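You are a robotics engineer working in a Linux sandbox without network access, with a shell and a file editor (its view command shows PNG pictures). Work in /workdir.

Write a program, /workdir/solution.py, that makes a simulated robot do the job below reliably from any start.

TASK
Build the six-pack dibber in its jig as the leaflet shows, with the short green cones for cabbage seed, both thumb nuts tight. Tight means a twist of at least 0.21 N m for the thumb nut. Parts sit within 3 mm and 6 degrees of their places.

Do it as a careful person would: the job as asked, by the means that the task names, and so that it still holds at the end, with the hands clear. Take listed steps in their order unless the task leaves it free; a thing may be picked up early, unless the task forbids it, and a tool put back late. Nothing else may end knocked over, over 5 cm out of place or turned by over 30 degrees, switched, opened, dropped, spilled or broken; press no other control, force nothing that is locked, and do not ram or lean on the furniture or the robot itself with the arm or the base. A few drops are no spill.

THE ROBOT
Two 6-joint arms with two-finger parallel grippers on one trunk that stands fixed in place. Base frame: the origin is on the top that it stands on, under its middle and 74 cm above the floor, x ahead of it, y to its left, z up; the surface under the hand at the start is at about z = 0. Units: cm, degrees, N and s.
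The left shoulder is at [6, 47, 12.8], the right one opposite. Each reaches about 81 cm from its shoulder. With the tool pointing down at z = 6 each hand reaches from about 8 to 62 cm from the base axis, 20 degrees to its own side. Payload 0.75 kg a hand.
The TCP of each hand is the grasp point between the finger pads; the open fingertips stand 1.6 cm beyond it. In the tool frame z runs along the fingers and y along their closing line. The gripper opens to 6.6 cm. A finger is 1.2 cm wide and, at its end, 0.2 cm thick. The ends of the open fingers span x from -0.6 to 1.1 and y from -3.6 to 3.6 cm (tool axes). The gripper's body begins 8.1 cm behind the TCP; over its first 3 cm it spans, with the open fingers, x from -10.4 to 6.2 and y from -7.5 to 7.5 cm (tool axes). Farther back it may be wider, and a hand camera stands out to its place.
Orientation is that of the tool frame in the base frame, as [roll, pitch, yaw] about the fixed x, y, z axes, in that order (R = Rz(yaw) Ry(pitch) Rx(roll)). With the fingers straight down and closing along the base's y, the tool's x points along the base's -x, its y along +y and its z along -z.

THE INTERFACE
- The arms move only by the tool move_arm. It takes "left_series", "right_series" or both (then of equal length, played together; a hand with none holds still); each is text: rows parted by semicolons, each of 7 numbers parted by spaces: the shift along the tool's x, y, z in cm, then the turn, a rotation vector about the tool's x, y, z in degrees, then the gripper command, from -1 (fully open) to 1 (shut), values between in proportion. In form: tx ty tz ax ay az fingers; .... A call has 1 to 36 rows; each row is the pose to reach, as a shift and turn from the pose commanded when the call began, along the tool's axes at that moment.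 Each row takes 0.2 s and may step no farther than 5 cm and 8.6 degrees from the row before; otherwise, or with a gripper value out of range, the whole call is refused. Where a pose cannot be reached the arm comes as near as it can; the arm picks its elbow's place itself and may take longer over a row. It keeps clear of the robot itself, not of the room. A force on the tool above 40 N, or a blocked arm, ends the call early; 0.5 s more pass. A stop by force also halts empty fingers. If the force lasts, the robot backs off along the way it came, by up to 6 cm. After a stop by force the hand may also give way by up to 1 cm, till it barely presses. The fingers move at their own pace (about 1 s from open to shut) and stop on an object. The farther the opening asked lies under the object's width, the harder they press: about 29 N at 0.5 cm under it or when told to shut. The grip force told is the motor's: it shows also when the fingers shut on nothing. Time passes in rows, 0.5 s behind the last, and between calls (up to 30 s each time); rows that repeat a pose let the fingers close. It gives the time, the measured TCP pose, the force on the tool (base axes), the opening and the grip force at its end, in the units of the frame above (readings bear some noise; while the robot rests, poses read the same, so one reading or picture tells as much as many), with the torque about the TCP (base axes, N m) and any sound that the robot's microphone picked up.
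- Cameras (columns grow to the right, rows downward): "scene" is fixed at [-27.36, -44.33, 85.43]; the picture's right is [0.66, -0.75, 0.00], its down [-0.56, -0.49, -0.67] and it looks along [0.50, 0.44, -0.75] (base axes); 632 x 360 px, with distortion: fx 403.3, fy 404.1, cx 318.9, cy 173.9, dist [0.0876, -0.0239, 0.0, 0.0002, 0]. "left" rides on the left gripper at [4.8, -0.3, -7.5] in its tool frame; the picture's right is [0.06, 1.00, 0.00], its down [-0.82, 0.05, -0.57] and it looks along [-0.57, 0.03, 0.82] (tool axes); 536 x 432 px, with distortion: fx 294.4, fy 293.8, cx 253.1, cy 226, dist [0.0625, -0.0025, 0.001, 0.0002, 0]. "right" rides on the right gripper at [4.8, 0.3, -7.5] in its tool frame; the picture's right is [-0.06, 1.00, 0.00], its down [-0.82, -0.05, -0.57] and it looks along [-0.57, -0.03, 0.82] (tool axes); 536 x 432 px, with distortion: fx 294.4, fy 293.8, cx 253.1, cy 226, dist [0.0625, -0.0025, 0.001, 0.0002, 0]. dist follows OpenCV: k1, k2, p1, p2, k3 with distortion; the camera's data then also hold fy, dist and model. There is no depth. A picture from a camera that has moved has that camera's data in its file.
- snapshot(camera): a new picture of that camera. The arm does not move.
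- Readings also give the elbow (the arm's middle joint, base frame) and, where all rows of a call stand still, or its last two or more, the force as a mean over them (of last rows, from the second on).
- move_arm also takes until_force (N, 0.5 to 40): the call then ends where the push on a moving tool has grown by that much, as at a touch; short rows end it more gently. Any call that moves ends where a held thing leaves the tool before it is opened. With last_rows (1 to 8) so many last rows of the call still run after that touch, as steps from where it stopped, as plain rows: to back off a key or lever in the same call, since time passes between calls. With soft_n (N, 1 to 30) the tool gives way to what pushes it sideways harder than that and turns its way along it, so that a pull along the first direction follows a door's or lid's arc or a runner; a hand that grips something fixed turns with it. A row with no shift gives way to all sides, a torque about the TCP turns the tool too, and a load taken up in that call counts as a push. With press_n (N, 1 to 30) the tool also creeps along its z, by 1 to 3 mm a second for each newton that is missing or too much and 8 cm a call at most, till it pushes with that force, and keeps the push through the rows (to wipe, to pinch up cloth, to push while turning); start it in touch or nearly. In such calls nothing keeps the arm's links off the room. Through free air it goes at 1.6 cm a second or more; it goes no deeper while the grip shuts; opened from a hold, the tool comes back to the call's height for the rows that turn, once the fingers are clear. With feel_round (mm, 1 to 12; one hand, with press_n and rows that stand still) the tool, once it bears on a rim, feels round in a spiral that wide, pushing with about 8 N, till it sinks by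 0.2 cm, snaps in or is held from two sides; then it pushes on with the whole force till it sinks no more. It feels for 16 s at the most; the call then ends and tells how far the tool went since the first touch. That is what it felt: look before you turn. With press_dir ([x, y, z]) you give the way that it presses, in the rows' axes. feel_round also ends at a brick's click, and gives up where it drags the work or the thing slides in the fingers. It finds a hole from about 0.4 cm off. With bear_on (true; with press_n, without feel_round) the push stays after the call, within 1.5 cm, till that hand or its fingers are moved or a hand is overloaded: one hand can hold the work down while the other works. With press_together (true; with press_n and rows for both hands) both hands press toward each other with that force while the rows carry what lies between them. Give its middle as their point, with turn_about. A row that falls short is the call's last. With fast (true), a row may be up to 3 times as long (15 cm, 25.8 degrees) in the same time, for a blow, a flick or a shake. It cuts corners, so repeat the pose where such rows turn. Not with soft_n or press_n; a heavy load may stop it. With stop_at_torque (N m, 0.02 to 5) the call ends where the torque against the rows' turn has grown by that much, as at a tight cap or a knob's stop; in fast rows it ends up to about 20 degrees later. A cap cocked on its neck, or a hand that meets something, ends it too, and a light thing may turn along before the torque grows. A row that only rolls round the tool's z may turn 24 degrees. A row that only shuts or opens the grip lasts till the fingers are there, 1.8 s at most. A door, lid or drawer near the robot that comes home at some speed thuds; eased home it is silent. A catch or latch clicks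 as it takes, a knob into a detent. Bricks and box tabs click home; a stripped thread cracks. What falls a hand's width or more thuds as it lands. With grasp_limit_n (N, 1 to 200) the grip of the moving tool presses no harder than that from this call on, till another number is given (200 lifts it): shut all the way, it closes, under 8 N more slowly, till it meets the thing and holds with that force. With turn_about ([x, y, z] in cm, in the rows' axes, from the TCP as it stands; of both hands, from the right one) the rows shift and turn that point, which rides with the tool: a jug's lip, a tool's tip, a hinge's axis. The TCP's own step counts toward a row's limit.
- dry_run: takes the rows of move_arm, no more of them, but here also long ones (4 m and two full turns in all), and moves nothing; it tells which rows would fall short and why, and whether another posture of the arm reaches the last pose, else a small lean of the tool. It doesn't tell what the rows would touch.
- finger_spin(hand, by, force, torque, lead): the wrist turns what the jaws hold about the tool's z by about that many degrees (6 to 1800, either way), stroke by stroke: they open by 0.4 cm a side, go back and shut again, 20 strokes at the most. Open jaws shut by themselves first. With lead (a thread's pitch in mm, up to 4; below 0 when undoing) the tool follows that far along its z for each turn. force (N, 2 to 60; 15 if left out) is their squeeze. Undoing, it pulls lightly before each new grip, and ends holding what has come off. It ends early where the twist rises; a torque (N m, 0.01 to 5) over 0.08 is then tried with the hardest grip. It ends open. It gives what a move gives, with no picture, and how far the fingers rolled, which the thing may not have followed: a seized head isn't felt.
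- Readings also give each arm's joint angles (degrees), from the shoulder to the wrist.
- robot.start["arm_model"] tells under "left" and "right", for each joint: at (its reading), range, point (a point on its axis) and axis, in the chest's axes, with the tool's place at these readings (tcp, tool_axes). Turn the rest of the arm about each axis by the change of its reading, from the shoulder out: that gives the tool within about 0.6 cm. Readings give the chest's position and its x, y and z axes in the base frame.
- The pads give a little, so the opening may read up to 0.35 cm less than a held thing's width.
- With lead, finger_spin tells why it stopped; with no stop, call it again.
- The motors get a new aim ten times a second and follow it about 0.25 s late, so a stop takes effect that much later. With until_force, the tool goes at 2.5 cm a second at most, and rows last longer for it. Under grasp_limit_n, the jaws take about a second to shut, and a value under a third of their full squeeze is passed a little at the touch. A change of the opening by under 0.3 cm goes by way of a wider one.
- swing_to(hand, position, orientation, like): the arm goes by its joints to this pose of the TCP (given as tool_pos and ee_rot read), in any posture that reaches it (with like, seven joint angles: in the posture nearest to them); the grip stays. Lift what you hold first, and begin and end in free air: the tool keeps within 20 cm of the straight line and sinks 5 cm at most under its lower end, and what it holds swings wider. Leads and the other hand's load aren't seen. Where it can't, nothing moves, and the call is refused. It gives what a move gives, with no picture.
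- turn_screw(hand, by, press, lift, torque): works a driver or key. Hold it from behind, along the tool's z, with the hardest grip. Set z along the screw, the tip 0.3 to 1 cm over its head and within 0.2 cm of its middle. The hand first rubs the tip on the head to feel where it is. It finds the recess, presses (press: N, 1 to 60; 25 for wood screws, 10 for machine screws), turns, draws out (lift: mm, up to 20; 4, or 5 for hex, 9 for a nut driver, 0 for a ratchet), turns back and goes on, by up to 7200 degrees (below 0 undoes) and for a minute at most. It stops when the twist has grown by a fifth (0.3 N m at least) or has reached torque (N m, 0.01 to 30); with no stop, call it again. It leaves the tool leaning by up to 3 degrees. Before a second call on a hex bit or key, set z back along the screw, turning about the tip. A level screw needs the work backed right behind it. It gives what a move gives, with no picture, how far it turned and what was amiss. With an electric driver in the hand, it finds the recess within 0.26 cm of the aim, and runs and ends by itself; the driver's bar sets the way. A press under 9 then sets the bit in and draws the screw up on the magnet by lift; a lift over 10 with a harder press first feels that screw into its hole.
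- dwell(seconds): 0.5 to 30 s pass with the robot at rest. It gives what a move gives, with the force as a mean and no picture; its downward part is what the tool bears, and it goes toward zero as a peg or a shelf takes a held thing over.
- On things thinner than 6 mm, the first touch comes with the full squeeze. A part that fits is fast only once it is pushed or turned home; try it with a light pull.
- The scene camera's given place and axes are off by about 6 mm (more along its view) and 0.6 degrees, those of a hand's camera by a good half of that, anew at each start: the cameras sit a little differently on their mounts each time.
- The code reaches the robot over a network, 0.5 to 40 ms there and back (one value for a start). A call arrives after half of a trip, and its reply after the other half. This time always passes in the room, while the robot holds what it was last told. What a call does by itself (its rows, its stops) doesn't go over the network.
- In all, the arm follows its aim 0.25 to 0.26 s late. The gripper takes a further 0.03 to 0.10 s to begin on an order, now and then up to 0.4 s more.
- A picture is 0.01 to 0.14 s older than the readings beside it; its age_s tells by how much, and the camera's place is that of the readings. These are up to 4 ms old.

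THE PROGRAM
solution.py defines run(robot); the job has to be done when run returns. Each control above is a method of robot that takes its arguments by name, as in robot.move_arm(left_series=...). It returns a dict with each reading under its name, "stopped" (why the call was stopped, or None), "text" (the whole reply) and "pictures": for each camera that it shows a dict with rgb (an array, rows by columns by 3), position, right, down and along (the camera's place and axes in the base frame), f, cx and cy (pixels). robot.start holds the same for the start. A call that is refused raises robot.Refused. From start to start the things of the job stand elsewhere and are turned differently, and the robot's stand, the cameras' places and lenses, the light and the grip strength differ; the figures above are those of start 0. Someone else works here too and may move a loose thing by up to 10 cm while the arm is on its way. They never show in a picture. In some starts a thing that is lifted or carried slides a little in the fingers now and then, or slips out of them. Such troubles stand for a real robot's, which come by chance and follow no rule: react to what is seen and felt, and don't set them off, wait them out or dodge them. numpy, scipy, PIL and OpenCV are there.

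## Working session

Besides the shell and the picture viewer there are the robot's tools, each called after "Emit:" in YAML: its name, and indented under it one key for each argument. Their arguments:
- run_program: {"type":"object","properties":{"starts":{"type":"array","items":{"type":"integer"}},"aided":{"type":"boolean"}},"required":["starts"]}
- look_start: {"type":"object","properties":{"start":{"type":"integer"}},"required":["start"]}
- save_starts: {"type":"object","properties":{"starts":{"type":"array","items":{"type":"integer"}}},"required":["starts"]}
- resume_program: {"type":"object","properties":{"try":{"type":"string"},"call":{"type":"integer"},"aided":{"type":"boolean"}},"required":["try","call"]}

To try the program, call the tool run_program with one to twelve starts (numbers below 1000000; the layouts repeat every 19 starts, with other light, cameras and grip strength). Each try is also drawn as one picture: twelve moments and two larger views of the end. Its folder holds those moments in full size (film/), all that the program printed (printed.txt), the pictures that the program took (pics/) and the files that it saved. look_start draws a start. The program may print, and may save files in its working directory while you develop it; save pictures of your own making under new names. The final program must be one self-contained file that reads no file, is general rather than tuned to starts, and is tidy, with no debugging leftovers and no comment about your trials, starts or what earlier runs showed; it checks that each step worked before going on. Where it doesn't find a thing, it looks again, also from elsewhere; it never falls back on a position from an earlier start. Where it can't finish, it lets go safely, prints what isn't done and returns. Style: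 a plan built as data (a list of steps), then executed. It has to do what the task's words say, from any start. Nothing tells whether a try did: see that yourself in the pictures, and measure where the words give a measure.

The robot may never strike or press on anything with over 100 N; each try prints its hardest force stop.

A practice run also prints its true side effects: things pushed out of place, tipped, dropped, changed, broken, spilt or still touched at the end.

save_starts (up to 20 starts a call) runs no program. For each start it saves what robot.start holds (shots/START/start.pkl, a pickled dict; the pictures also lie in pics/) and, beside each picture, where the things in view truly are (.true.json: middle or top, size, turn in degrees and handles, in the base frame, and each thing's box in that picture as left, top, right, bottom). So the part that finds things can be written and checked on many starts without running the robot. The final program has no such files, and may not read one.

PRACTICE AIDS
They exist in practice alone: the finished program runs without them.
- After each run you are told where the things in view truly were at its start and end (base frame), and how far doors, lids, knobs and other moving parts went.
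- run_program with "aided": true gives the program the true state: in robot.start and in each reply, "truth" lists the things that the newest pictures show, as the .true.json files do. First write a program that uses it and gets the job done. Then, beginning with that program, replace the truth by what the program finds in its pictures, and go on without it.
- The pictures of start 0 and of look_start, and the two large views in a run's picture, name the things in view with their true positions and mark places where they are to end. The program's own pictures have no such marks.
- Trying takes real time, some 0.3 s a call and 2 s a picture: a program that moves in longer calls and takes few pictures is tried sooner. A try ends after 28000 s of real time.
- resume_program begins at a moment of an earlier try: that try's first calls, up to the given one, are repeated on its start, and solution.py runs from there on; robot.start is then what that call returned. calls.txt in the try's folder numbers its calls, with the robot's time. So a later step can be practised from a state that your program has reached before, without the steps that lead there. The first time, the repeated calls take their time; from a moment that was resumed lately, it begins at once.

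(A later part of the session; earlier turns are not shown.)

View /workdir/v/a.png

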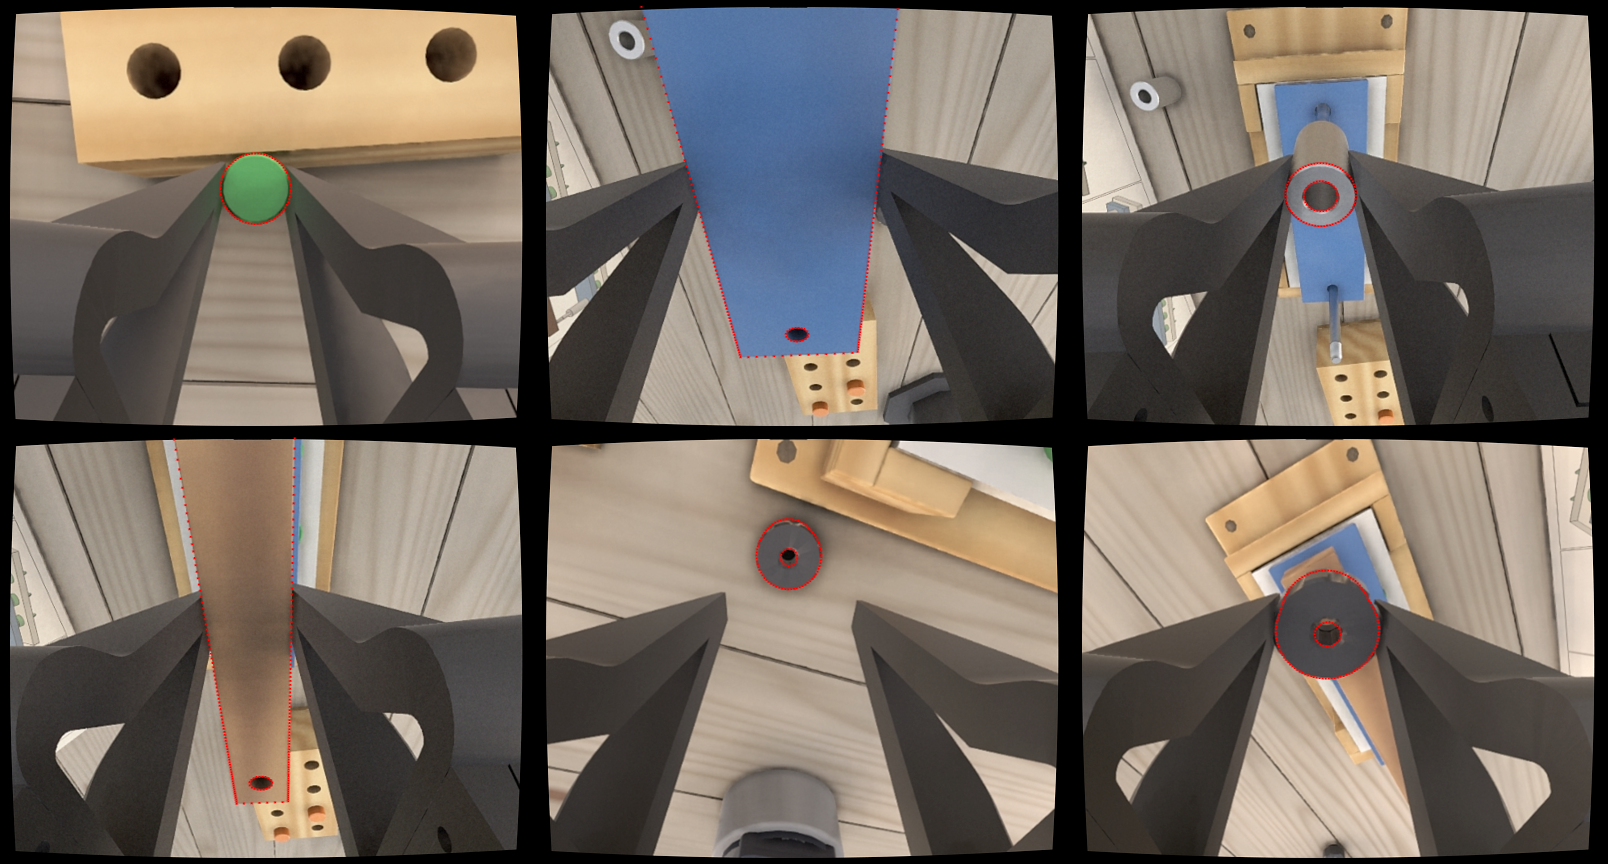

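```bash
cd /workdir && wc -l src/*.py && cat src/10_geom.py src/20_view.py
```

```text
  202 src/10_geom.py
  199 src/20_view.py
  109 src/30_arm.py
  111 src/40_things.py
  171 src/45_parts.py
   70 src/50_routes.py
   97 src/55_grasps.py
   92 src/70_job.py
   95 src/80_fit.py
 1146 total
"""Builds the six-pack dibber in its jig: six short cones, keeper plate, two spacers, handle, two thumb nuts.

The hands survey the bench and calibrate themselves on the dibber plate. Then the steps of PLAN are carried out:
each part is measured in the hand camera, gripped, measured again in the grip, fitted and checked.
Units: cm, degrees, N. Poses are 4 x 4 matrices in the base frame; a part's origin is the middle of its underside.
"""
from collections import namedtuple

import cv2
import numpy as np
from scipy.ndimage import gaussian_filter1d
from scipy.optimize import linear_sum_assignment
from scipy.spatial.transform import Rotation

# ---------------------------------------------------------------- geometry

UP = np.array([0.0, 0.0, 1.0])


def turn(axis, degrees):
    """Rotation matrices about the x (0), y (1) or z (2) axis."""
    angle = np.radians(degrees)
    j, k = (axis + 1) % 3, (axis + 2) % 3
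    rot = np.zeros(np.shape(angle) + (3, 3))
    rot[..., axis, axis] = 1
    rot[..., j, j] = rot[..., k, k] = np.cos(angle)
    rot[..., k, j], rot[..., j, k] = np.sin(angle), -np.sin(angle)
    return rot


def frame(position=(0, 0, 0), rot=np.eye(3)):
    position = np.asarray(position, float)
    pose = np.zeros(np.broadcast_shapes(position.shape[:-1], rot.shape[:-2]) + (4, 4))
    pose[..., :3, :3], pose[..., :3, 3], pose[..., 3, 3] = rot, position, 1
    return pose


def inverse(pose):
    return np.linalg.inv(pose)


def apply(pose, points):
    return np.asarray(points, float) @ np.swapaxes(pose[..., :3, :3], -1, -2) + (
        pose[:3, 3] if pose.ndim == 2 else pose[..., None, :3, 3])


def from_row(row):
    """The pose of a shift and a rotation vector."""
    return frame(row[..., :3], Rotation.from_rotvec(row[..., 3:6], degrees=True).as_matrix())


def to_row(pose):
    return np.concatenate([pose[..., :3, 3], Rotation.from_matrix(pose[..., :3, :3]).as_rotvec(degrees=True)], -1)


def shifted(pose, shift):
    return frame(shift) @ pose


def length(vectors):
    return np.linalg.norm(vectors, axis=-1)


def unit(vectors):
    return vectors / np.maximum(length(vectors), 1e-9)[..., None]


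def angle_between(a, b):
    return np.degrees(np.arccos(np.clip(np.sum(unit(a) * unit(b), -1), -1, 1)))


def lean(pose):
    return angle_between(pose[..., :3, 2], UP)


def heading(vector):
    return np.degrees(np.arctan2(vector[..., 1], vector[..., 0]))


def ring(radius, z, centre=(0, 0), count=32):
    angle = np.linspace(0, 2 * np.pi, count, endpoint=False)
    return np.c_[centre[0] + radius * np.cos(angle), centre[1] + radius * np.sin(angle), np.full(count, z)]


def corners(half_x, half_y, *heights):
    return np.array([[x, y, z] for x in (-half_x, half_x) for y in (-half_y, half_y) for z in heights], float)


class Solid:
    """A box standing on the origin of its pose, with its upright edges rounded (so also a cylinder)."""

    def __init__(self, pose, half_x, half_y, height, rounding=0.0):
        self.into = inverse(pose @ frame((0, 0, height / 2)))
        self.half = np.array([half_x, half_y, height / 2])
        self.middle, self.rounding = apply(pose, (0, 0, height / 2)), rounding

    def distance(self, points):
        d = np.abs(apply(self.into, points)) - self.half
        x, y = d[..., 0] + self.rounding, d[..., 1] + self.rounding
        flat = np.hypot(np.maximum(x, 0), np.maximum(y, 0)) + np.minimum(np.maximum(x, y), 0) - self.rounding
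        return np.hypot(np.maximum(flat, 0), np.maximum(d[..., 2], 0)) + np.minimum(np.maximum(flat, d[..., 2]), 0)

    def hides(self, eye, points):
        """Whether the solid stands between the eye and each point."""
        start, rays = apply(self.into, eye), self.into[:3, :3] @ (points - eye).T + 1e-9
        a, b = (-self.half - start)[:, None] / rays, (self.half - start)[:, None] / rays
        enter, leave = np.maximum(np.minimum(a, b).max(0), 0), np.minimum(np.maximum(a, b).min(0), 1)
        hidden = enter < leave
        if self.rounding and hidden.any():
            hidden[hidden] = self.distance(eye + (enter + leave)[hidden, None] / 2 * (points[hidden] - eye)) < 0
        return hidden


def cylinder(pose, radius, height):
    return Solid(pose, radius, radius, height, radius)


# ---------------------------------------------------------------- the arms

UPPER_ARM, FOREARM, HAND, ELBOW_STRAIGHT = 30.594, 30.0, 19.98, 11.31
TOOL_AXES = np.array([[0.0, 0, 1], [0, 1, 0], [-1, 0, 0]])
POINTING_DOWN = np.diag([-1.0, 1, -1])
JOINT_LOW = np.array([-168, -95, 29, -120, 15, -168])
JOINT_HIGH = np.array([168, 64, 168, 120, 121, 168])
FINGER_OPEN, FINGERTIP = 6.6, 1.6


class Chain:
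    """The kinematics of the right arm (side 1) or the left one (side -1), with its shoulder shifted."""

    def __init__(self, side, shift=(0, 0, 0)):
        self.side, self.shoulder = side, np.array([6.0, -47.0 * side, 12.8]) + shift

    def links(self, joints):
        """The elbow, the wrist and the tool's pose."""
        q = np.moveaxis(np.asarray(joints, float), -1, 0)
        swing = turn(2, self.side * q[0])
        elbow = self.shoulder + UPPER_ARM * (swing @ turn(1, q[1] + ELBOW_STRAIGHT - 90))[..., 0]
        forearm = swing @ turn(1, q[1] + q[2] - 90) @ turn(0, self.side * q[3])
        wrist = elbow + FOREARM * forearm[..., 0]
        rot = forearm @ turn(1, q[4]) @ turn(0, self.side * q[5]) @ TOOL_AXES
        return elbow, wrist, frame(wrist + HAND * rot[..., 2], rot)

    def pose(self, joints):
        return self.links(joints)[-1]

    def joints(self, pose):
        """Elbow up and wrist bent down; out of reach the elbow comes out straight."""
        wrist = pose[..., :3, 3] - HAND * pose[..., :3, 2] - self.shoulder
        reach, swing = length(wrist), heading(wrist)
        bend = np.arccos(np.clip((reach ** 2 - UPPER_ARM ** 2 - FOREARM ** 2) / (2 * UPPER_ARM * FOREARM), -1, 1))
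        rise = np.arcsin(wrist[..., 2] / reach) + np.arctan2(FOREARM * np.sin(bend), UPPER_ARM + FOREARM * np.cos(bend))
        lift, elbow = 90 - ELBOW_STRAIGHT - np.degrees(rise), np.degrees(bend) + ELBOW_STRAIGHT
        m = np.swapaxes(turn(2, swing) @ turn(1, lift + elbow - 90), -1, -2) @ pose[..., :3, :3] @ TOOL_AXES.T
        roll, spin = np.arctan2(m[..., 1, 0], -m[..., 2, 0]), np.arctan2(m[..., 0, 1], m[..., 0, 2])
        return np.stack([self.side * swing, lift, elbow, self.side * np.degrees(roll),
                         np.degrees(np.arccos(np.clip(m[..., 0, 0], -1, 1))), self.side * np.degrees(spin)], -1)

    def sag(self, joints):
        """By how much each joint's aim has to lead for the weight that it bears."""
        elbow, wrist, tool = self.links(joints)
        tcp, outward = tool[..., :3, 3], unit((wrist - self.shoulder) * (1, 1, 0))
        out = [np.sum((point - self.shoulder) * outward, -1) / 100 for point in (elbow, wrist, tcp)]
        lead = np.zeros(np.shape(joints))
        lead[..., 1] = -2.02 * out[0] - 0.25 * out[1] - 1.21 * out[2]
        lead[..., 2] = 0.95 * (out[1] - out[0]) - 2.38 * (out[2] - out[0])
        lead[..., 3] = 0.025 * self.side * np.sum(np.cross(tcp - wrist, UP) * unit(wrist - elbow), -1)
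        return lead

    def spheres(self, joints, in_hand):
        """The centres and radii of the spheres in the tool frame, of the forearm and of the upper arm."""
        elbow, wrist, tool = self.links(joints)
        steps = np.linspace(0, 1, 6)[:, None]
        forearm = wrist[..., None, :] + steps * (elbow - wrist)[..., None, :]
        upper_arm = elbow[..., None, :] + steps[1:3] * (self.shoulder - elbow)[..., None, :]
        return np.concatenate([apply(tool, in_hand[:, :3]), forearm, upper_arm], -2), np.r_[in_hand[:, 3], [4.5] * 8]


def within_limits(joints):
    return ((joints > JOINT_LOW) & (joints < JOINT_HIGH)).all(-1)


def finger_section(z):
    """The span in x, the gap to the gripping plane and the thickness of a finger at a z of the tool."""
    levels = (-8.1, -5.2, -2.3, 0.0, FINGERTIP)
    return [np.interp(z, levels, values) for values in ((-2.5, -2.5, -1.55, -0.8, -0.25), (2.7, 2.7, 1.9, 1.3, 0.85),
                                                        (0.4, 0.4, 0.0, 0.0, 0.0), (2.5, 2.7, 2.1, 1.0, 0.2))]


def hand_spheres(opening):
    """Rows of x, y, z and radius that fill the gripper, in the tool frame."""
    spheres = []
    for z in (1.45, 1.1, 0.65, 0.1, -0.6, -1.5, -2.6, -3.9, -5.2, -6.8):
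        back, front, gap, thickness = finger_section(z)
        radius = thickness / 2
        spheres += [(x, sign * (opening / 2 + gap + radius), z, radius)
                    for sign in (-1, 1) for x in np.linspace(back + 0.8 * radius, front - 0.8 * radius, 3)]
    spheres += [(x, y, -9.5, 1.6) for x in (-0.2, 1.0) for y in np.linspace(-6.3, 6.3, 8)]
    spheres += [(5.0, 0, -8.3, 1.15), (3.4, 0, -9.2, 1.2), (-3.8, 0, -12, 2.2)]
    spheres += [(x, y, z, 1.7) for x in (-10.2, -7.4) for y in (-1.4, 1.4) for z in (-11, -12.8)]
    spheres += [(0, 0, z, 3.7) for z in (-12, -15, -18, -21)]
    return np.array(spheres)


# ---------------------------------------------------------------- seeing

Contour = namedtuple("Contour", "role points shade")
Contour.__doc__ = "The outline of a convex 'body', or of a 'face' or 'hole' on top; the thing has more of the shade."
Trace = namedtuple("Trace", "view points lines sought")
Trace.__doc__ = "Points of a thing, the lines in a view on which they were seen, and how many were sought."


def camera_pose(picture):
    u, _, v = np.linalg.svd(np.c_[picture["right"], picture["down"], picture["along"]])
    return frame(picture["position"], u @ v)


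def ramp(values, zero, one):
    return np.clip((values - zero) / (one - zero), 0, 1)


SHADES = {
    "light": lambda green, blue, level: 2.5 * level,
    "dark": lambda green, blue, level: -2.5 * level,
    "white": lambda green, blue, level: 3 * (level + blue),
    "paper": lambda green, blue, level: ramp(level, 0.05, 0.2) * ramp(blue, -0.15, -0.08),
    "green": lambda green, blue, level: ramp(green, 0.2, 0.42) * ramp(blue, 0.05, -0.12),
    "blue": lambda green, blue, level: ramp(blue, 0.15, 0.33) * ramp(green, 0.1, 0.25),
    "brown": lambda green, blue, level: ramp(green, -0.06, -0.14) * ramp(level, 0.05, -0.1) * ramp(green, -0.5, -0.4),
    "wood": lambda green, blue, level: ramp(blue, -0.08, -0.2) * ramp(green, 0.05, -0.05),
    "black": lambda green, blue, level: ramp(level, -0.45, -0.75) * ramp(abs(green - 0.07), 0.25, 0.15),
    "grey": lambda green, blue, level: ramp(green + blue, 0.06, 0.16) * ramp(level, -0.25, 0.05) * ramp(green, 0.3, 0.2),
}


class View:
    """An undistorted picture of a hand camera. Its pose follows the arm's calibration."""

    def __init__(self, arm, picture):
        self.arm = arm
        self.reading = arm.nominal.joints(camera_pose(picture) @ inverse(arm.nominal_mount))
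        self.lens = np.array([[picture["f"], 0, picture["cx"]], [0, picture["fy"], picture["cy"]], [0, 0, 1]])
        self.size = np.array(picture["rgb"].shape[1::-1])
        source = cv2.initUndistortRectifyMap(self.lens, np.array(picture["dist"], float), None, self.lens,
                                             tuple(self.size), cv2.CV_32FC1)
        self.rgb = cv2.remap(picture["rgb"], *source, cv2.INTER_CUBIC)
        self.clear = ((np.dstack(source) > 2) & (np.dstack(source) < self.size - 3)).all(-1).astype(np.uint8)
        rim = 0.4 if arm.mount is arm.nominal_mount else 0.15
        for sign in (-1, 1):
            finger = [(x, sign * (arm.opening / 2 + y), z) for z in (-5.2, -2.3, 0, FINGERTIP + rim)
                      for back, front, gap, thickness in [finger_section(z)]
                      for x in (back - rim, front + rim) for y in (gap - rim, gap + thickness + rim)]
            cv2.fillConvexPoly(self.clear, cv2.convexHull(self.pixels(finger, arm.mount).astype(np.int32)), 0)

    @property
    def camera(self):
        return self.arm.chain.pose(self.reading + self.arm.offsets) @ self.arm.mount

    def pixels(self, points, camera):
        seen = apply(inverse(camera), points) @ self.lens.T
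        return np.where(seen[..., 2:] > 0.5, seen[..., :2] / np.maximum(seen[..., 2:], 0.5), -1e4)

    def shows(self, points, camera, solids=()):
        """Whether the points are in the picture, behind neither a finger nor one of the solids."""
        column, row = np.clip(self.pixels(points, camera).round().astype(int), 0, self.size - 1).T
        shown = self.clear[row, column] > 0
        if solids and shown.any():
            inside = points[shown]
            shown[shown] = ~np.any([solid.hides(camera[:3, 3], inside) for solid in solids], 0)
        return shown

    def colours(self, pixels):
        """The colours at a two-dimensional array of pixels."""
        return cv2.remap(self.rgb, pixels.astype(np.float32), None, cv2.INTER_CUBIC).astype(np.float32)

    def shade(self, name, colours):
        """How much the colours have of a shade, judged against the bench's colour."""
        red, green, blue = np.moveaxis(np.log((np.maximum(colours, 0) + 4) / (self.arm.bench_colour + 4)), -1, 0)
        return SHADES[name](green - red, blue - green, (red + green + blue) / 3)

    def trace(self, contours, pose, reach, solids=(), camera=None):
        """Seeks the edges of a thing within so many pixels of where they would be at the pose."""
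        camera = self.camera if camera is None else camera
        steps = np.arange(-reach - 2, reach + 2.01, 0.5)
        points, lines, sought = [np.zeros((0, 3))], [np.zeros((0, 3))], 0
        for contour, local, normals in self.outlines(contours, inverse(pose) @ camera):
            shown = self.shows(apply(pose, local), camera, solids)
            if not shown.any():
                continue
            local, normals = local[shown], normals[shown] * (-1 if contour.role == "hole" else 1)
            pixels = self.pixels(apply(pose, local), camera)
            colours = gaussian_filter1d(self.colours(pixels[:, None] + steps[:, None] * normals[:, None]), 1, axis=1)
            shade = self.shade(contour.shade, colours)
            slope = length(colours[:, 5:-3] - colours[:, 3:-5]) / self.arm.bench_colour.mean()
            score = slope * np.clip(2 * (shade[:, :-8] - shade[:, 8:]), 0, 1) / (1 + (steps[4:-4] / reach) ** 2)
            best = score[:, 1:-1].argmax(1) + 1
            before, peak, after = (slope[np.arange(len(best)), best + k] for k in (-1, 0, 1))
            fine = np.clip(0.5 * (before - after) / np.minimum(before - 2 * peak + after, -1e-6), -1.5, 1.5)
            found = score[np.arange(len(best)), best] > 0.02
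            offsets = np.sum(pixels * normals, -1) + steps[best + 4] + 0.5 * fine
            points.append(local[found])
            lines.append(np.c_[normals, -offsets][found] @ self.lens)
            sought += len(local)
        return Trace(self, np.concatenate(points), np.concatenate(lines), sought)

    def outlines(self, contours, camera):
        """Each contour that faces the camera, points along it, and the outward directions there in the picture."""
        outlines = []
        for contour in contours:
            pixels = self.pixels(contour.points, camera)
            turned_away = contour.role != "body" and unit(camera[:3, 3] - contour.points.mean(0))[2] < 0.25
            if turned_away or (pixels == -1e4).any():
                continue
            hull = cv2.convexHull(pixels.astype(np.float32), returnPoints=False)[:, 0]
            points, sides = contour.points[hull], pixels[np.roll(hull, -1)] - pixels[hull]
            ends = np.r_[0, np.cumsum(length(sides))]
            count = int(np.clip(ends[-1] / 3, 12, 250))
            side, part = np.divmod(np.interp((np.arange(count) + 0.5) * ends[-1] / count, ends, np.arange(len(ends))), 1)
            side = side.astype(int)
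            along = points[side] + part[:, None] * (np.roll(points, -1, 0) - points)[side]
            outlines.append((contour, along, self.pixels(along, camera), unit(sides[side, ::-1] * (1, -1))))
        for contour, along, pixels, normals in outlines:
            free = np.ones(len(along), bool)
            for other, _, rim, outward in outlines:
                if other is not contour and other.role == contour.role == "body":
                    free &= (pixels @ outward.T - np.sum(rim * outward, -1)).max(1) > 0.5
            yield contour, along[free], normals[free]


def misses(trace, pose, camera):
    """By how many pixels the traced points lie beside their lines."""
    seen = apply(inverse(camera) @ pose, trace.points)
    return np.sum(seen * trace.lines, -1) / seen[:, 2]


def solve(errors, start, traces, noise):
    """Robust Gauss-Newton; the unknowns are in units of their doubt, and one view counts as 25 edge points."""
    share = np.concatenate([np.full(len(t.points), min(1, 25 / max(len(t.points), 1))) for t in traces])
    x = np.array(start, float)
    for spread in (8 * noise, 4 * noise, 2 * noise, 1.5 * noise, 1.5 * noise):
        error = errors(x)
        slopes = np.array([errors(x + step) - error for step in 1e-4 * np.eye(len(x))]) / 1e-4
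        weighted = slopes * share / (noise ** 2 * (1 + (error / spread) ** 2))
        x -= np.linalg.solve(weighted @ slopes.T + np.eye(len(x)), weighted @ error + x)
    return x


def fit(views, contours, guess, doubt, solids=(), reaches=(7, 4, 2, 2)):
    """Moves a thing onto its edges. Returns its pose, the share of its outline that fits, and the traces."""
    cameras, x, pose = [view.camera for view in views], np.zeros(6), guess

    def errors(y):
        moved = guess @ from_row(y * doubt)
        return np.concatenate([misses(trace, moved, camera) for trace, camera in zip(traces, cameras)])

    for reach in reaches:
        traces = [view.trace(contours, pose, reach, solids, camera) for view, camera in zip(views, cameras)]
        x = solve(errors, x, traces, 0.2 * reach)
        pose = guess @ from_row(x * doubt)
    return pose, np.sum(abs(errors(x)) < 1) / max(sum(trace.sought for trace in traces), 20), traces


class Chart:
    """A level grid over the bench on which views are merged and searched."""

    def __init__(self, low, high, cell=0.25):
        self.cell = cell
        self.grid = np.stack(np.meshgrid(*(np.arange(a, b, cell) for a, b in zip(low, high)), indexing="ij"), -1)

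    def merge(self, views, shade, z, solids=()):
        """The mean of a shade over the views at a height, and how well each cell is seen."""
        points = np.dstack([self.grid, np.full(self.grid.shape[:2], z)])
        total, weights = np.zeros(points.shape[:2]), np.zeros(points.shape[:2])
        for view in views:
            camera = view.camera
            shown = view.shows(points.reshape(-1, 3), camera, solids).reshape(weights.shape)
            distance = length(points[shown] - camera[:3, 3])
            weight = ((camera[2, 3] - z) / distance) ** 3 * np.minimum(35 / distance, 1.3) ** 2
            total[shown] += weight * view.shade(shade, view.colours(view.pixels(points, camera))[shown])
            weights[shown] += weight
        return total / np.maximum(weights, 0.05), weights

    def match(self, image, pattern, radius, yaws):
        """Per cell the best answer to a pattern (a weight for each x and y of a thing), and its yaw."""
        steps = self.cell * np.arange(-round(radius / self.cell), round(radius / self.cell) + 1)
        offsets = np.stack(np.meshgrid(steps, steps, indexing="ij"), -1)
        answers = []
        for yaw in yaws:
            kernel = pattern(*np.moveaxis(offsets @ turn(2, yaw)[:2, :2], -1, 0)).astype(float)
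            kernel /= np.where(kernel > 0, kernel[kernel > 0].sum(), max(-kernel[kernel < 0].sum(), 1))
            answers.append(cv2.filter2D(image, cv2.CV_32F, kernel, borderType=cv2.BORDER_CONSTANT))
        return np.max(answers, 0), np.asarray(yaws)[np.argmax(answers, 0)]

    def peaks(self, score, yaw, least, apart, most):
        """The best cells as (score, x, y, yaw)."""
        score, found = score.copy(), []
        while len(found) < most and score.max() > least:
            cell = np.unravel_index(score.argmax(), score.shape)
            found.append((score[cell], *self.grid[cell], yaw[cell]))
            score[length(self.grid - self.grid[cell]) < apart] = -1
        return found
```

```bash
cd /workdir && cat src/30_arm.py src/40_things.py
```

```text
# ---------------------------------------------------------------- moving

FRICTION = np.array([0.05, 0.68, 0.43, 0.15, 0.23, 0.15])
TRAVEL_STEP, APPROACH_STEP, FITTING_STEP = 3.0, 1.0, 0.4


class Setback(Exception):
    """A step did not work out; it may be tried again."""


class Arm:
    """One arm in true coordinates: its readings are corrected by the joints' offsets, its aim for sag and friction."""

    def __init__(self, robot, name):
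        self.robot, self.name = robot, name
        self.chain = self.nominal = Chain(1 if name == "right" else -1)
        self.offsets, self.slack, self.bias = np.zeros(6), np.zeros(6), np.zeros(6)
        self.asked_opening, self.aim, self.aim_known = FINGER_OPEN, None, False
        self.take(robot.start)
        picture = robot.start["pictures"][name]
        self.mount = self.nominal_mount = inverse(self.nominal.pose(self.reading)) @ camera_pose(picture)
        self.bench_colour = np.median(picture["rgb"][:150].reshape(-1, 3), 0)
        self.guess_aim()

    @property
    def joints(self):
        return self.reading + self.offsets

    @property
    def pose(self):
        return self.chain.pose(self.joints)

    def take(self, reply):
        rot = Rotation.from_euler("xyz", reply[self.name + "_ee_rot"], degrees=True).as_matrix()
        self.reading = self.nominal.joints(frame(reply[self.name + "_tool_pos"], rot))
        self.opening, self.force = reply[self.name + "_width"], np.array(reply[self.name + "_wrist_force"])
        return reply

    def guess_aim(self):
        """After a stop or a control that moves by itself, the aim is known only from where the arm is."""
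        self.aim, self.aim_known = self.reading + self.chain.sag(self.joints) + self.slack + self.bias, False

    def reset_aim(self):
        """In free air: makes the robot's aim the one that is reckoned with here."""
        if not self.aim_known:
            pose = self.nominal.pose(self.aim)
            angles = Rotation.from_matrix(pose[:3, :3]).as_euler("xyz", degrees=True)
            self.take(self.robot.swing_to(hand=self.name, position=pose[:3, 3].tolist(), orientation=angles.tolist(),
                                          like=np.insert(self.aim, 2, 0).tolist()))
            self.aim_known = True

    def send(self, aims, **options):
        rows = to_row(inverse(self.nominal.pose(self.aim)) @ self.nominal.pose(aims))
        fingers = 1 - 2 * self.asked_opening / FINGER_OPEN
        series = ";".join(" ".join(f"{value:.4f}" for value in (*row, fingers)) for row in rows)
        reply = self.take(self.robot.move_arm(**{self.name + "_series": series}, **options))
        self.aim = aims[-1]
        if reply["stopped"]:
            self.guess_aim()
        return reply

    def follow(self, waypoints, step=TRAVEL_STEP, touching=False, **options):
        """Goes through joint waypoints by at most so many cm a row. Returns why it was stopped, or None."""
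        knots = np.vstack([self.joints, waypoints])
        path = np.vstack([knots[:1]] + [np.linspace(a, b, 21)[1:] for a, b in zip(knots, knots[1:])])
        poses = self.chain.pose(path)
        moves = to_row(inverse(poses[:-1]) @ poses[1:])
        rows = np.r_[0, np.cumsum(np.maximum(length(moves[:, :3]) / step, length(moves[:, 3:]) / 6.5) + 1e-9)]
        marks = np.linspace(0, rows[-1], int(rows[-1]) + 2)[1:]
        marks = np.r_[marks[:-1], rows[-1] - 0.3 * marks[0], rows[-1], rows[-1]]
        path = np.array([np.interp(marks, rows, joint) for joint in path.T]).T
        aims, previous = [self.aim], knots[0]
        for joints, lead in zip(path, self.chain.sag(path)):
            self.slack = np.clip(self.slack + 10 * (joints - previous), -FRICTION, FRICTION)
            aim, previous = joints - self.offsets + lead + self.slack + self.bias, joints
            move = to_row(inverse(self.nominal.pose(aims[-1])) @ self.nominal.pose(aim))
            aims += list(np.linspace(aims[-1], aim, int(max(length(move[:3]) / 4.6, length(move[3:]) / 8)) + 2)[1:])
        for part in np.array_split(aims[1:], (len(aims) + 34) // 36):
            stopped = self.send(part, **options)["stopped"]
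            if stopped:
                return stopped
        if not touching:
            self.bias += 0.45 * np.clip(path[-1] - self.joints, -1, 1)
        return None

    def line(self, goal, step=APPROACH_STEP, **options):
        """Moves the tool straight to a pose."""
        start = self.pose
        move = to_row(inverse(start) @ goal)
        parts = np.linspace(0, 1, int(length(move[:3]) + length(move[3:]) / 5) + 2)[1:, None]
        return self.follow(self.chain.joints(start @ from_row(parts * move)), step, **options)

    def settle(self, goal, tolerance, point=(0, 0, FINGERTIP)):
        """Corrects till a point of the tool is where the goal has it; its height counts half."""
        for _ in range(10):
            if length((apply(self.pose, point) - apply(goal, point)) * (1, 1, 0.5)) < tolerance:
                return
            if self.line(goal):
                raise Setback("the hand met something")
            tolerance *= 1.08

    def set_fingers(self, opening):
        self.asked_opening = float(np.clip(opening, 0, FINGER_OPEN))
        self.send(np.array([self.aim, self.aim]))

    def look(self):
        return View(self, self.robot.snapshot(camera=self.name)["pictures"][self.name])


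# ---------------------------------------------------------------- the jig and what stands about

PLATE_TOP, STUD_TOP = 5.7, 14.8
HOLES = [(x, y) for y in (-2.05, 2.05) for x in (0, -4.1, 4.1)]
STUDS = [(-7.4, 0), (7.4, 0)]
PLATE_CONTOURS = [Contour("face", corners(9, 4.25, PLATE_TOP), "white")] + [
    Contour("hole", ring(0.745, PLATE_TOP, hole), "white") for hole in HOLES]
LEAFLET_FACE = frame(rot=turn(0, 63))
LEAFLET_CONTOURS = [Contour("body", apply(LEAFLET_FACE, corners(21, 14.85, 0) + (0, 14.85, 0)), "paper")]
BLOCK_TOP = 6.2
BLOCK_HOLES = [(x, y) for x in (-6.9, -2.3, 2.3, 6.9) for y in (-2.3, 2.3)]
BLOCK_CONTOURS = [Contour("body", corners(9.5, 5, 0, BLOCK_TOP), "wood")] + [
    Contour("hole", ring(0.75, BLOCK_TOP, hole), "light") for hole in BLOCK_HOLES]
ROBOT_SOLIDS = [cylinder(frame(), 5, 4), cylinder(frame(), 4, 10), cylinder(frame((0, 0, 8), turn(1, -14.6)), 2.6, 55)] + [
    cylinder(frame((6, y, 0)), radius, height) for y in (-47, 47) for radius, height in ((10.5, 2), (6.5, 14))]
UNSEEN_SOLIDS = [Solid(frame((30, 0, 0)), 60, 60, 13), Solid(frame((60, 0, 0)), 24, 38, 26)]


def stud_solids(jig):
    return [cylinder(jig @ frame((*stud, PLATE_TOP)), 0.4, STUD_TOP - PLATE_TOP) for stud in STUDS]


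def jig_solids(jig):
    return [Solid(jig, 13.5, 6.5, 1), Solid(jig @ frame((0, 0, 4.5)), 9, 4.25, 1.2), *stud_solids(jig),
            *(Solid(jig @ frame((x, 0, 0)), 2, 5.4, 5.5) for x in (-8.3, 8.3))]


def leaflet_solids(leaflet):
    return [Solid(leaflet @ LEAFLET_FACE @ frame((0, 14.85, -8)), 21.3, 15.2, 8.2)]


def on_bench(x, y, yaw):
    return frame((x, y, 0), turn(2, yaw))


def box_pattern(half_x, half_y, border):
    """Counts a rectangle for and a border around it against."""
    return lambda x, y: 2 * ((abs(x) < half_x) & (abs(y) < half_y)) - (
        (abs(x) < half_x + border) & (abs(y) < half_y + border))


def plate_pattern(x, y):
    to_hole = np.min([np.hypot(x - hole[0], y - hole[1]) for hole in HOLES], 0)
    return box_pattern(8.5, 4, 0)(x, y) * (to_hole > 1.1) - (to_hole < 0.6)


def leaflet_pattern(x, y):
    """The lower margin of the sheet, seen from the bench in front of it."""
    return 2 * ((abs(x) < 21) & (y > 0) & (y < 2.5)) - ((abs(x) < 25) & (abs(y) < 2.5))


def find_plate(view, like=None):
    """The jig's pose as one view has it, and its trace; None if the plate does not show."""
    chart = Chart((0, -32), (62, 32))
    score, yaw = chart.match(chart.merge([view], "paper", PLATE_TOP)[0], plate_pattern, 10, np.arange(0, 180, 6))
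    for _, x, y, yaw in chart.peaks(score, yaw, 0.45, 3, 3):
        guess = on_bench(x, y, yaw)
        if like is not None and guess[:3, 0] @ like[:3, 0] < 0:
            guess = on_bench(x, y, yaw + 180)
        pose, share, (trace,) = fit([view], PLATE_CONTOURS, guess, np.repeat((3, 6), 3), reaches=(7, 5, 3, 2, 2))
        if share > 0.7 and trace.sought > 150:
            return pose, trace
    return None


def calibrate(arms, traces, jig):
    """Fits each arm's joint offsets, shoulder and camera mount, and the jig's pose, to all the traces of the plate."""
    doubt = np.r_[5, 5, 8, np.tile(np.repeat((3, 0.4, 0.35, 0.4), (6, 3, 3, 3)), 2)]
    traces = [trace for arm in arms for trace in traces if trace.view.arm is arm]
    readings = [np.array([t.view.reading for t in traces if t.view.arm is arm]).reshape(-1, 6) for arm in arms]
    owner = np.repeat(np.arange(len(traces)), [len(trace.points) for trace in traces])
    points = np.concatenate([np.c_[trace.points, np.ones(len(trace.points))] for trace in traces])
    lines = np.concatenate([trace.lines for trace in traces])

    def errors(x):
        values = x * doubt
        cameras = np.concatenate([
            shifted(arm.nominal.pose(reading + own[:6]), own[6:9]) @ arm.nominal_mount @ from_row(own[9:])
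            for arm, reading, own in zip(arms, readings, values[3:].reshape(2, -1))])
        seen = np.einsum("nij,nj->ni", (inverse(cameras) @ jig @ on_bench(*values[:3]))[owner, :3], points)
        return np.sum(seen * lines, -1) / seen[:, 2]

    x = np.zeros(len(doubt))
    for noise in (6, 0.6):
        x = solve(errors, x, traces, noise)
    for arm, own in zip(arms, (x * doubt)[3:].reshape(2, -1)):
        arm.offsets, arm.chain = own[:6], Chain(arm.nominal.side, own[6:9])
        arm.mount = arm.nominal_mount @ from_row(own[9:])
    return jig @ on_bench(*(x * doubt)[:3]), np.median(abs(errors(x)))


def find_leaflet(views, solids):
    chart = Chart((5, -60), (100, 60), 0.5)
    score, yaw = chart.match(chart.merge(views, "paper", 0.5, solids)[0], leaflet_pattern, 26, np.arange(-150, -29, 3))
    for _, x, y, yaw in chart.peaks(score, yaw, 0.3, 5, 1):
        return fit(views, LEAFLET_CONTOURS, on_bench(x, y, yaw), (2, 2, 0, 0, 0, 3), solids, (12, 7, 4))[0]
    return None


def find_block(views, solids, jig):
    chart = Chart((-15, -60), (75, 60), 0.5)
    wood = chart.merge(views, "wood", BLOCK_TOP, solids)[0]
    score, yaw = chart.match(wood, box_pattern(9.5, 5, 2), 14, np.arange(0, 180, 4))
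    score[length(chart.grid - jig[:2, 3]) < 12] = 0
    for _, x, y, yaw in chart.peaks(score, yaw, 0.3, 5, 4):
        pose, share, _ = fit(views, BLOCK_CONTOURS, on_bench(x, y, yaw), (1, 1, 0, 0, 0, 4), solids)
        if share > 0.35:
            return pose
    return None
```

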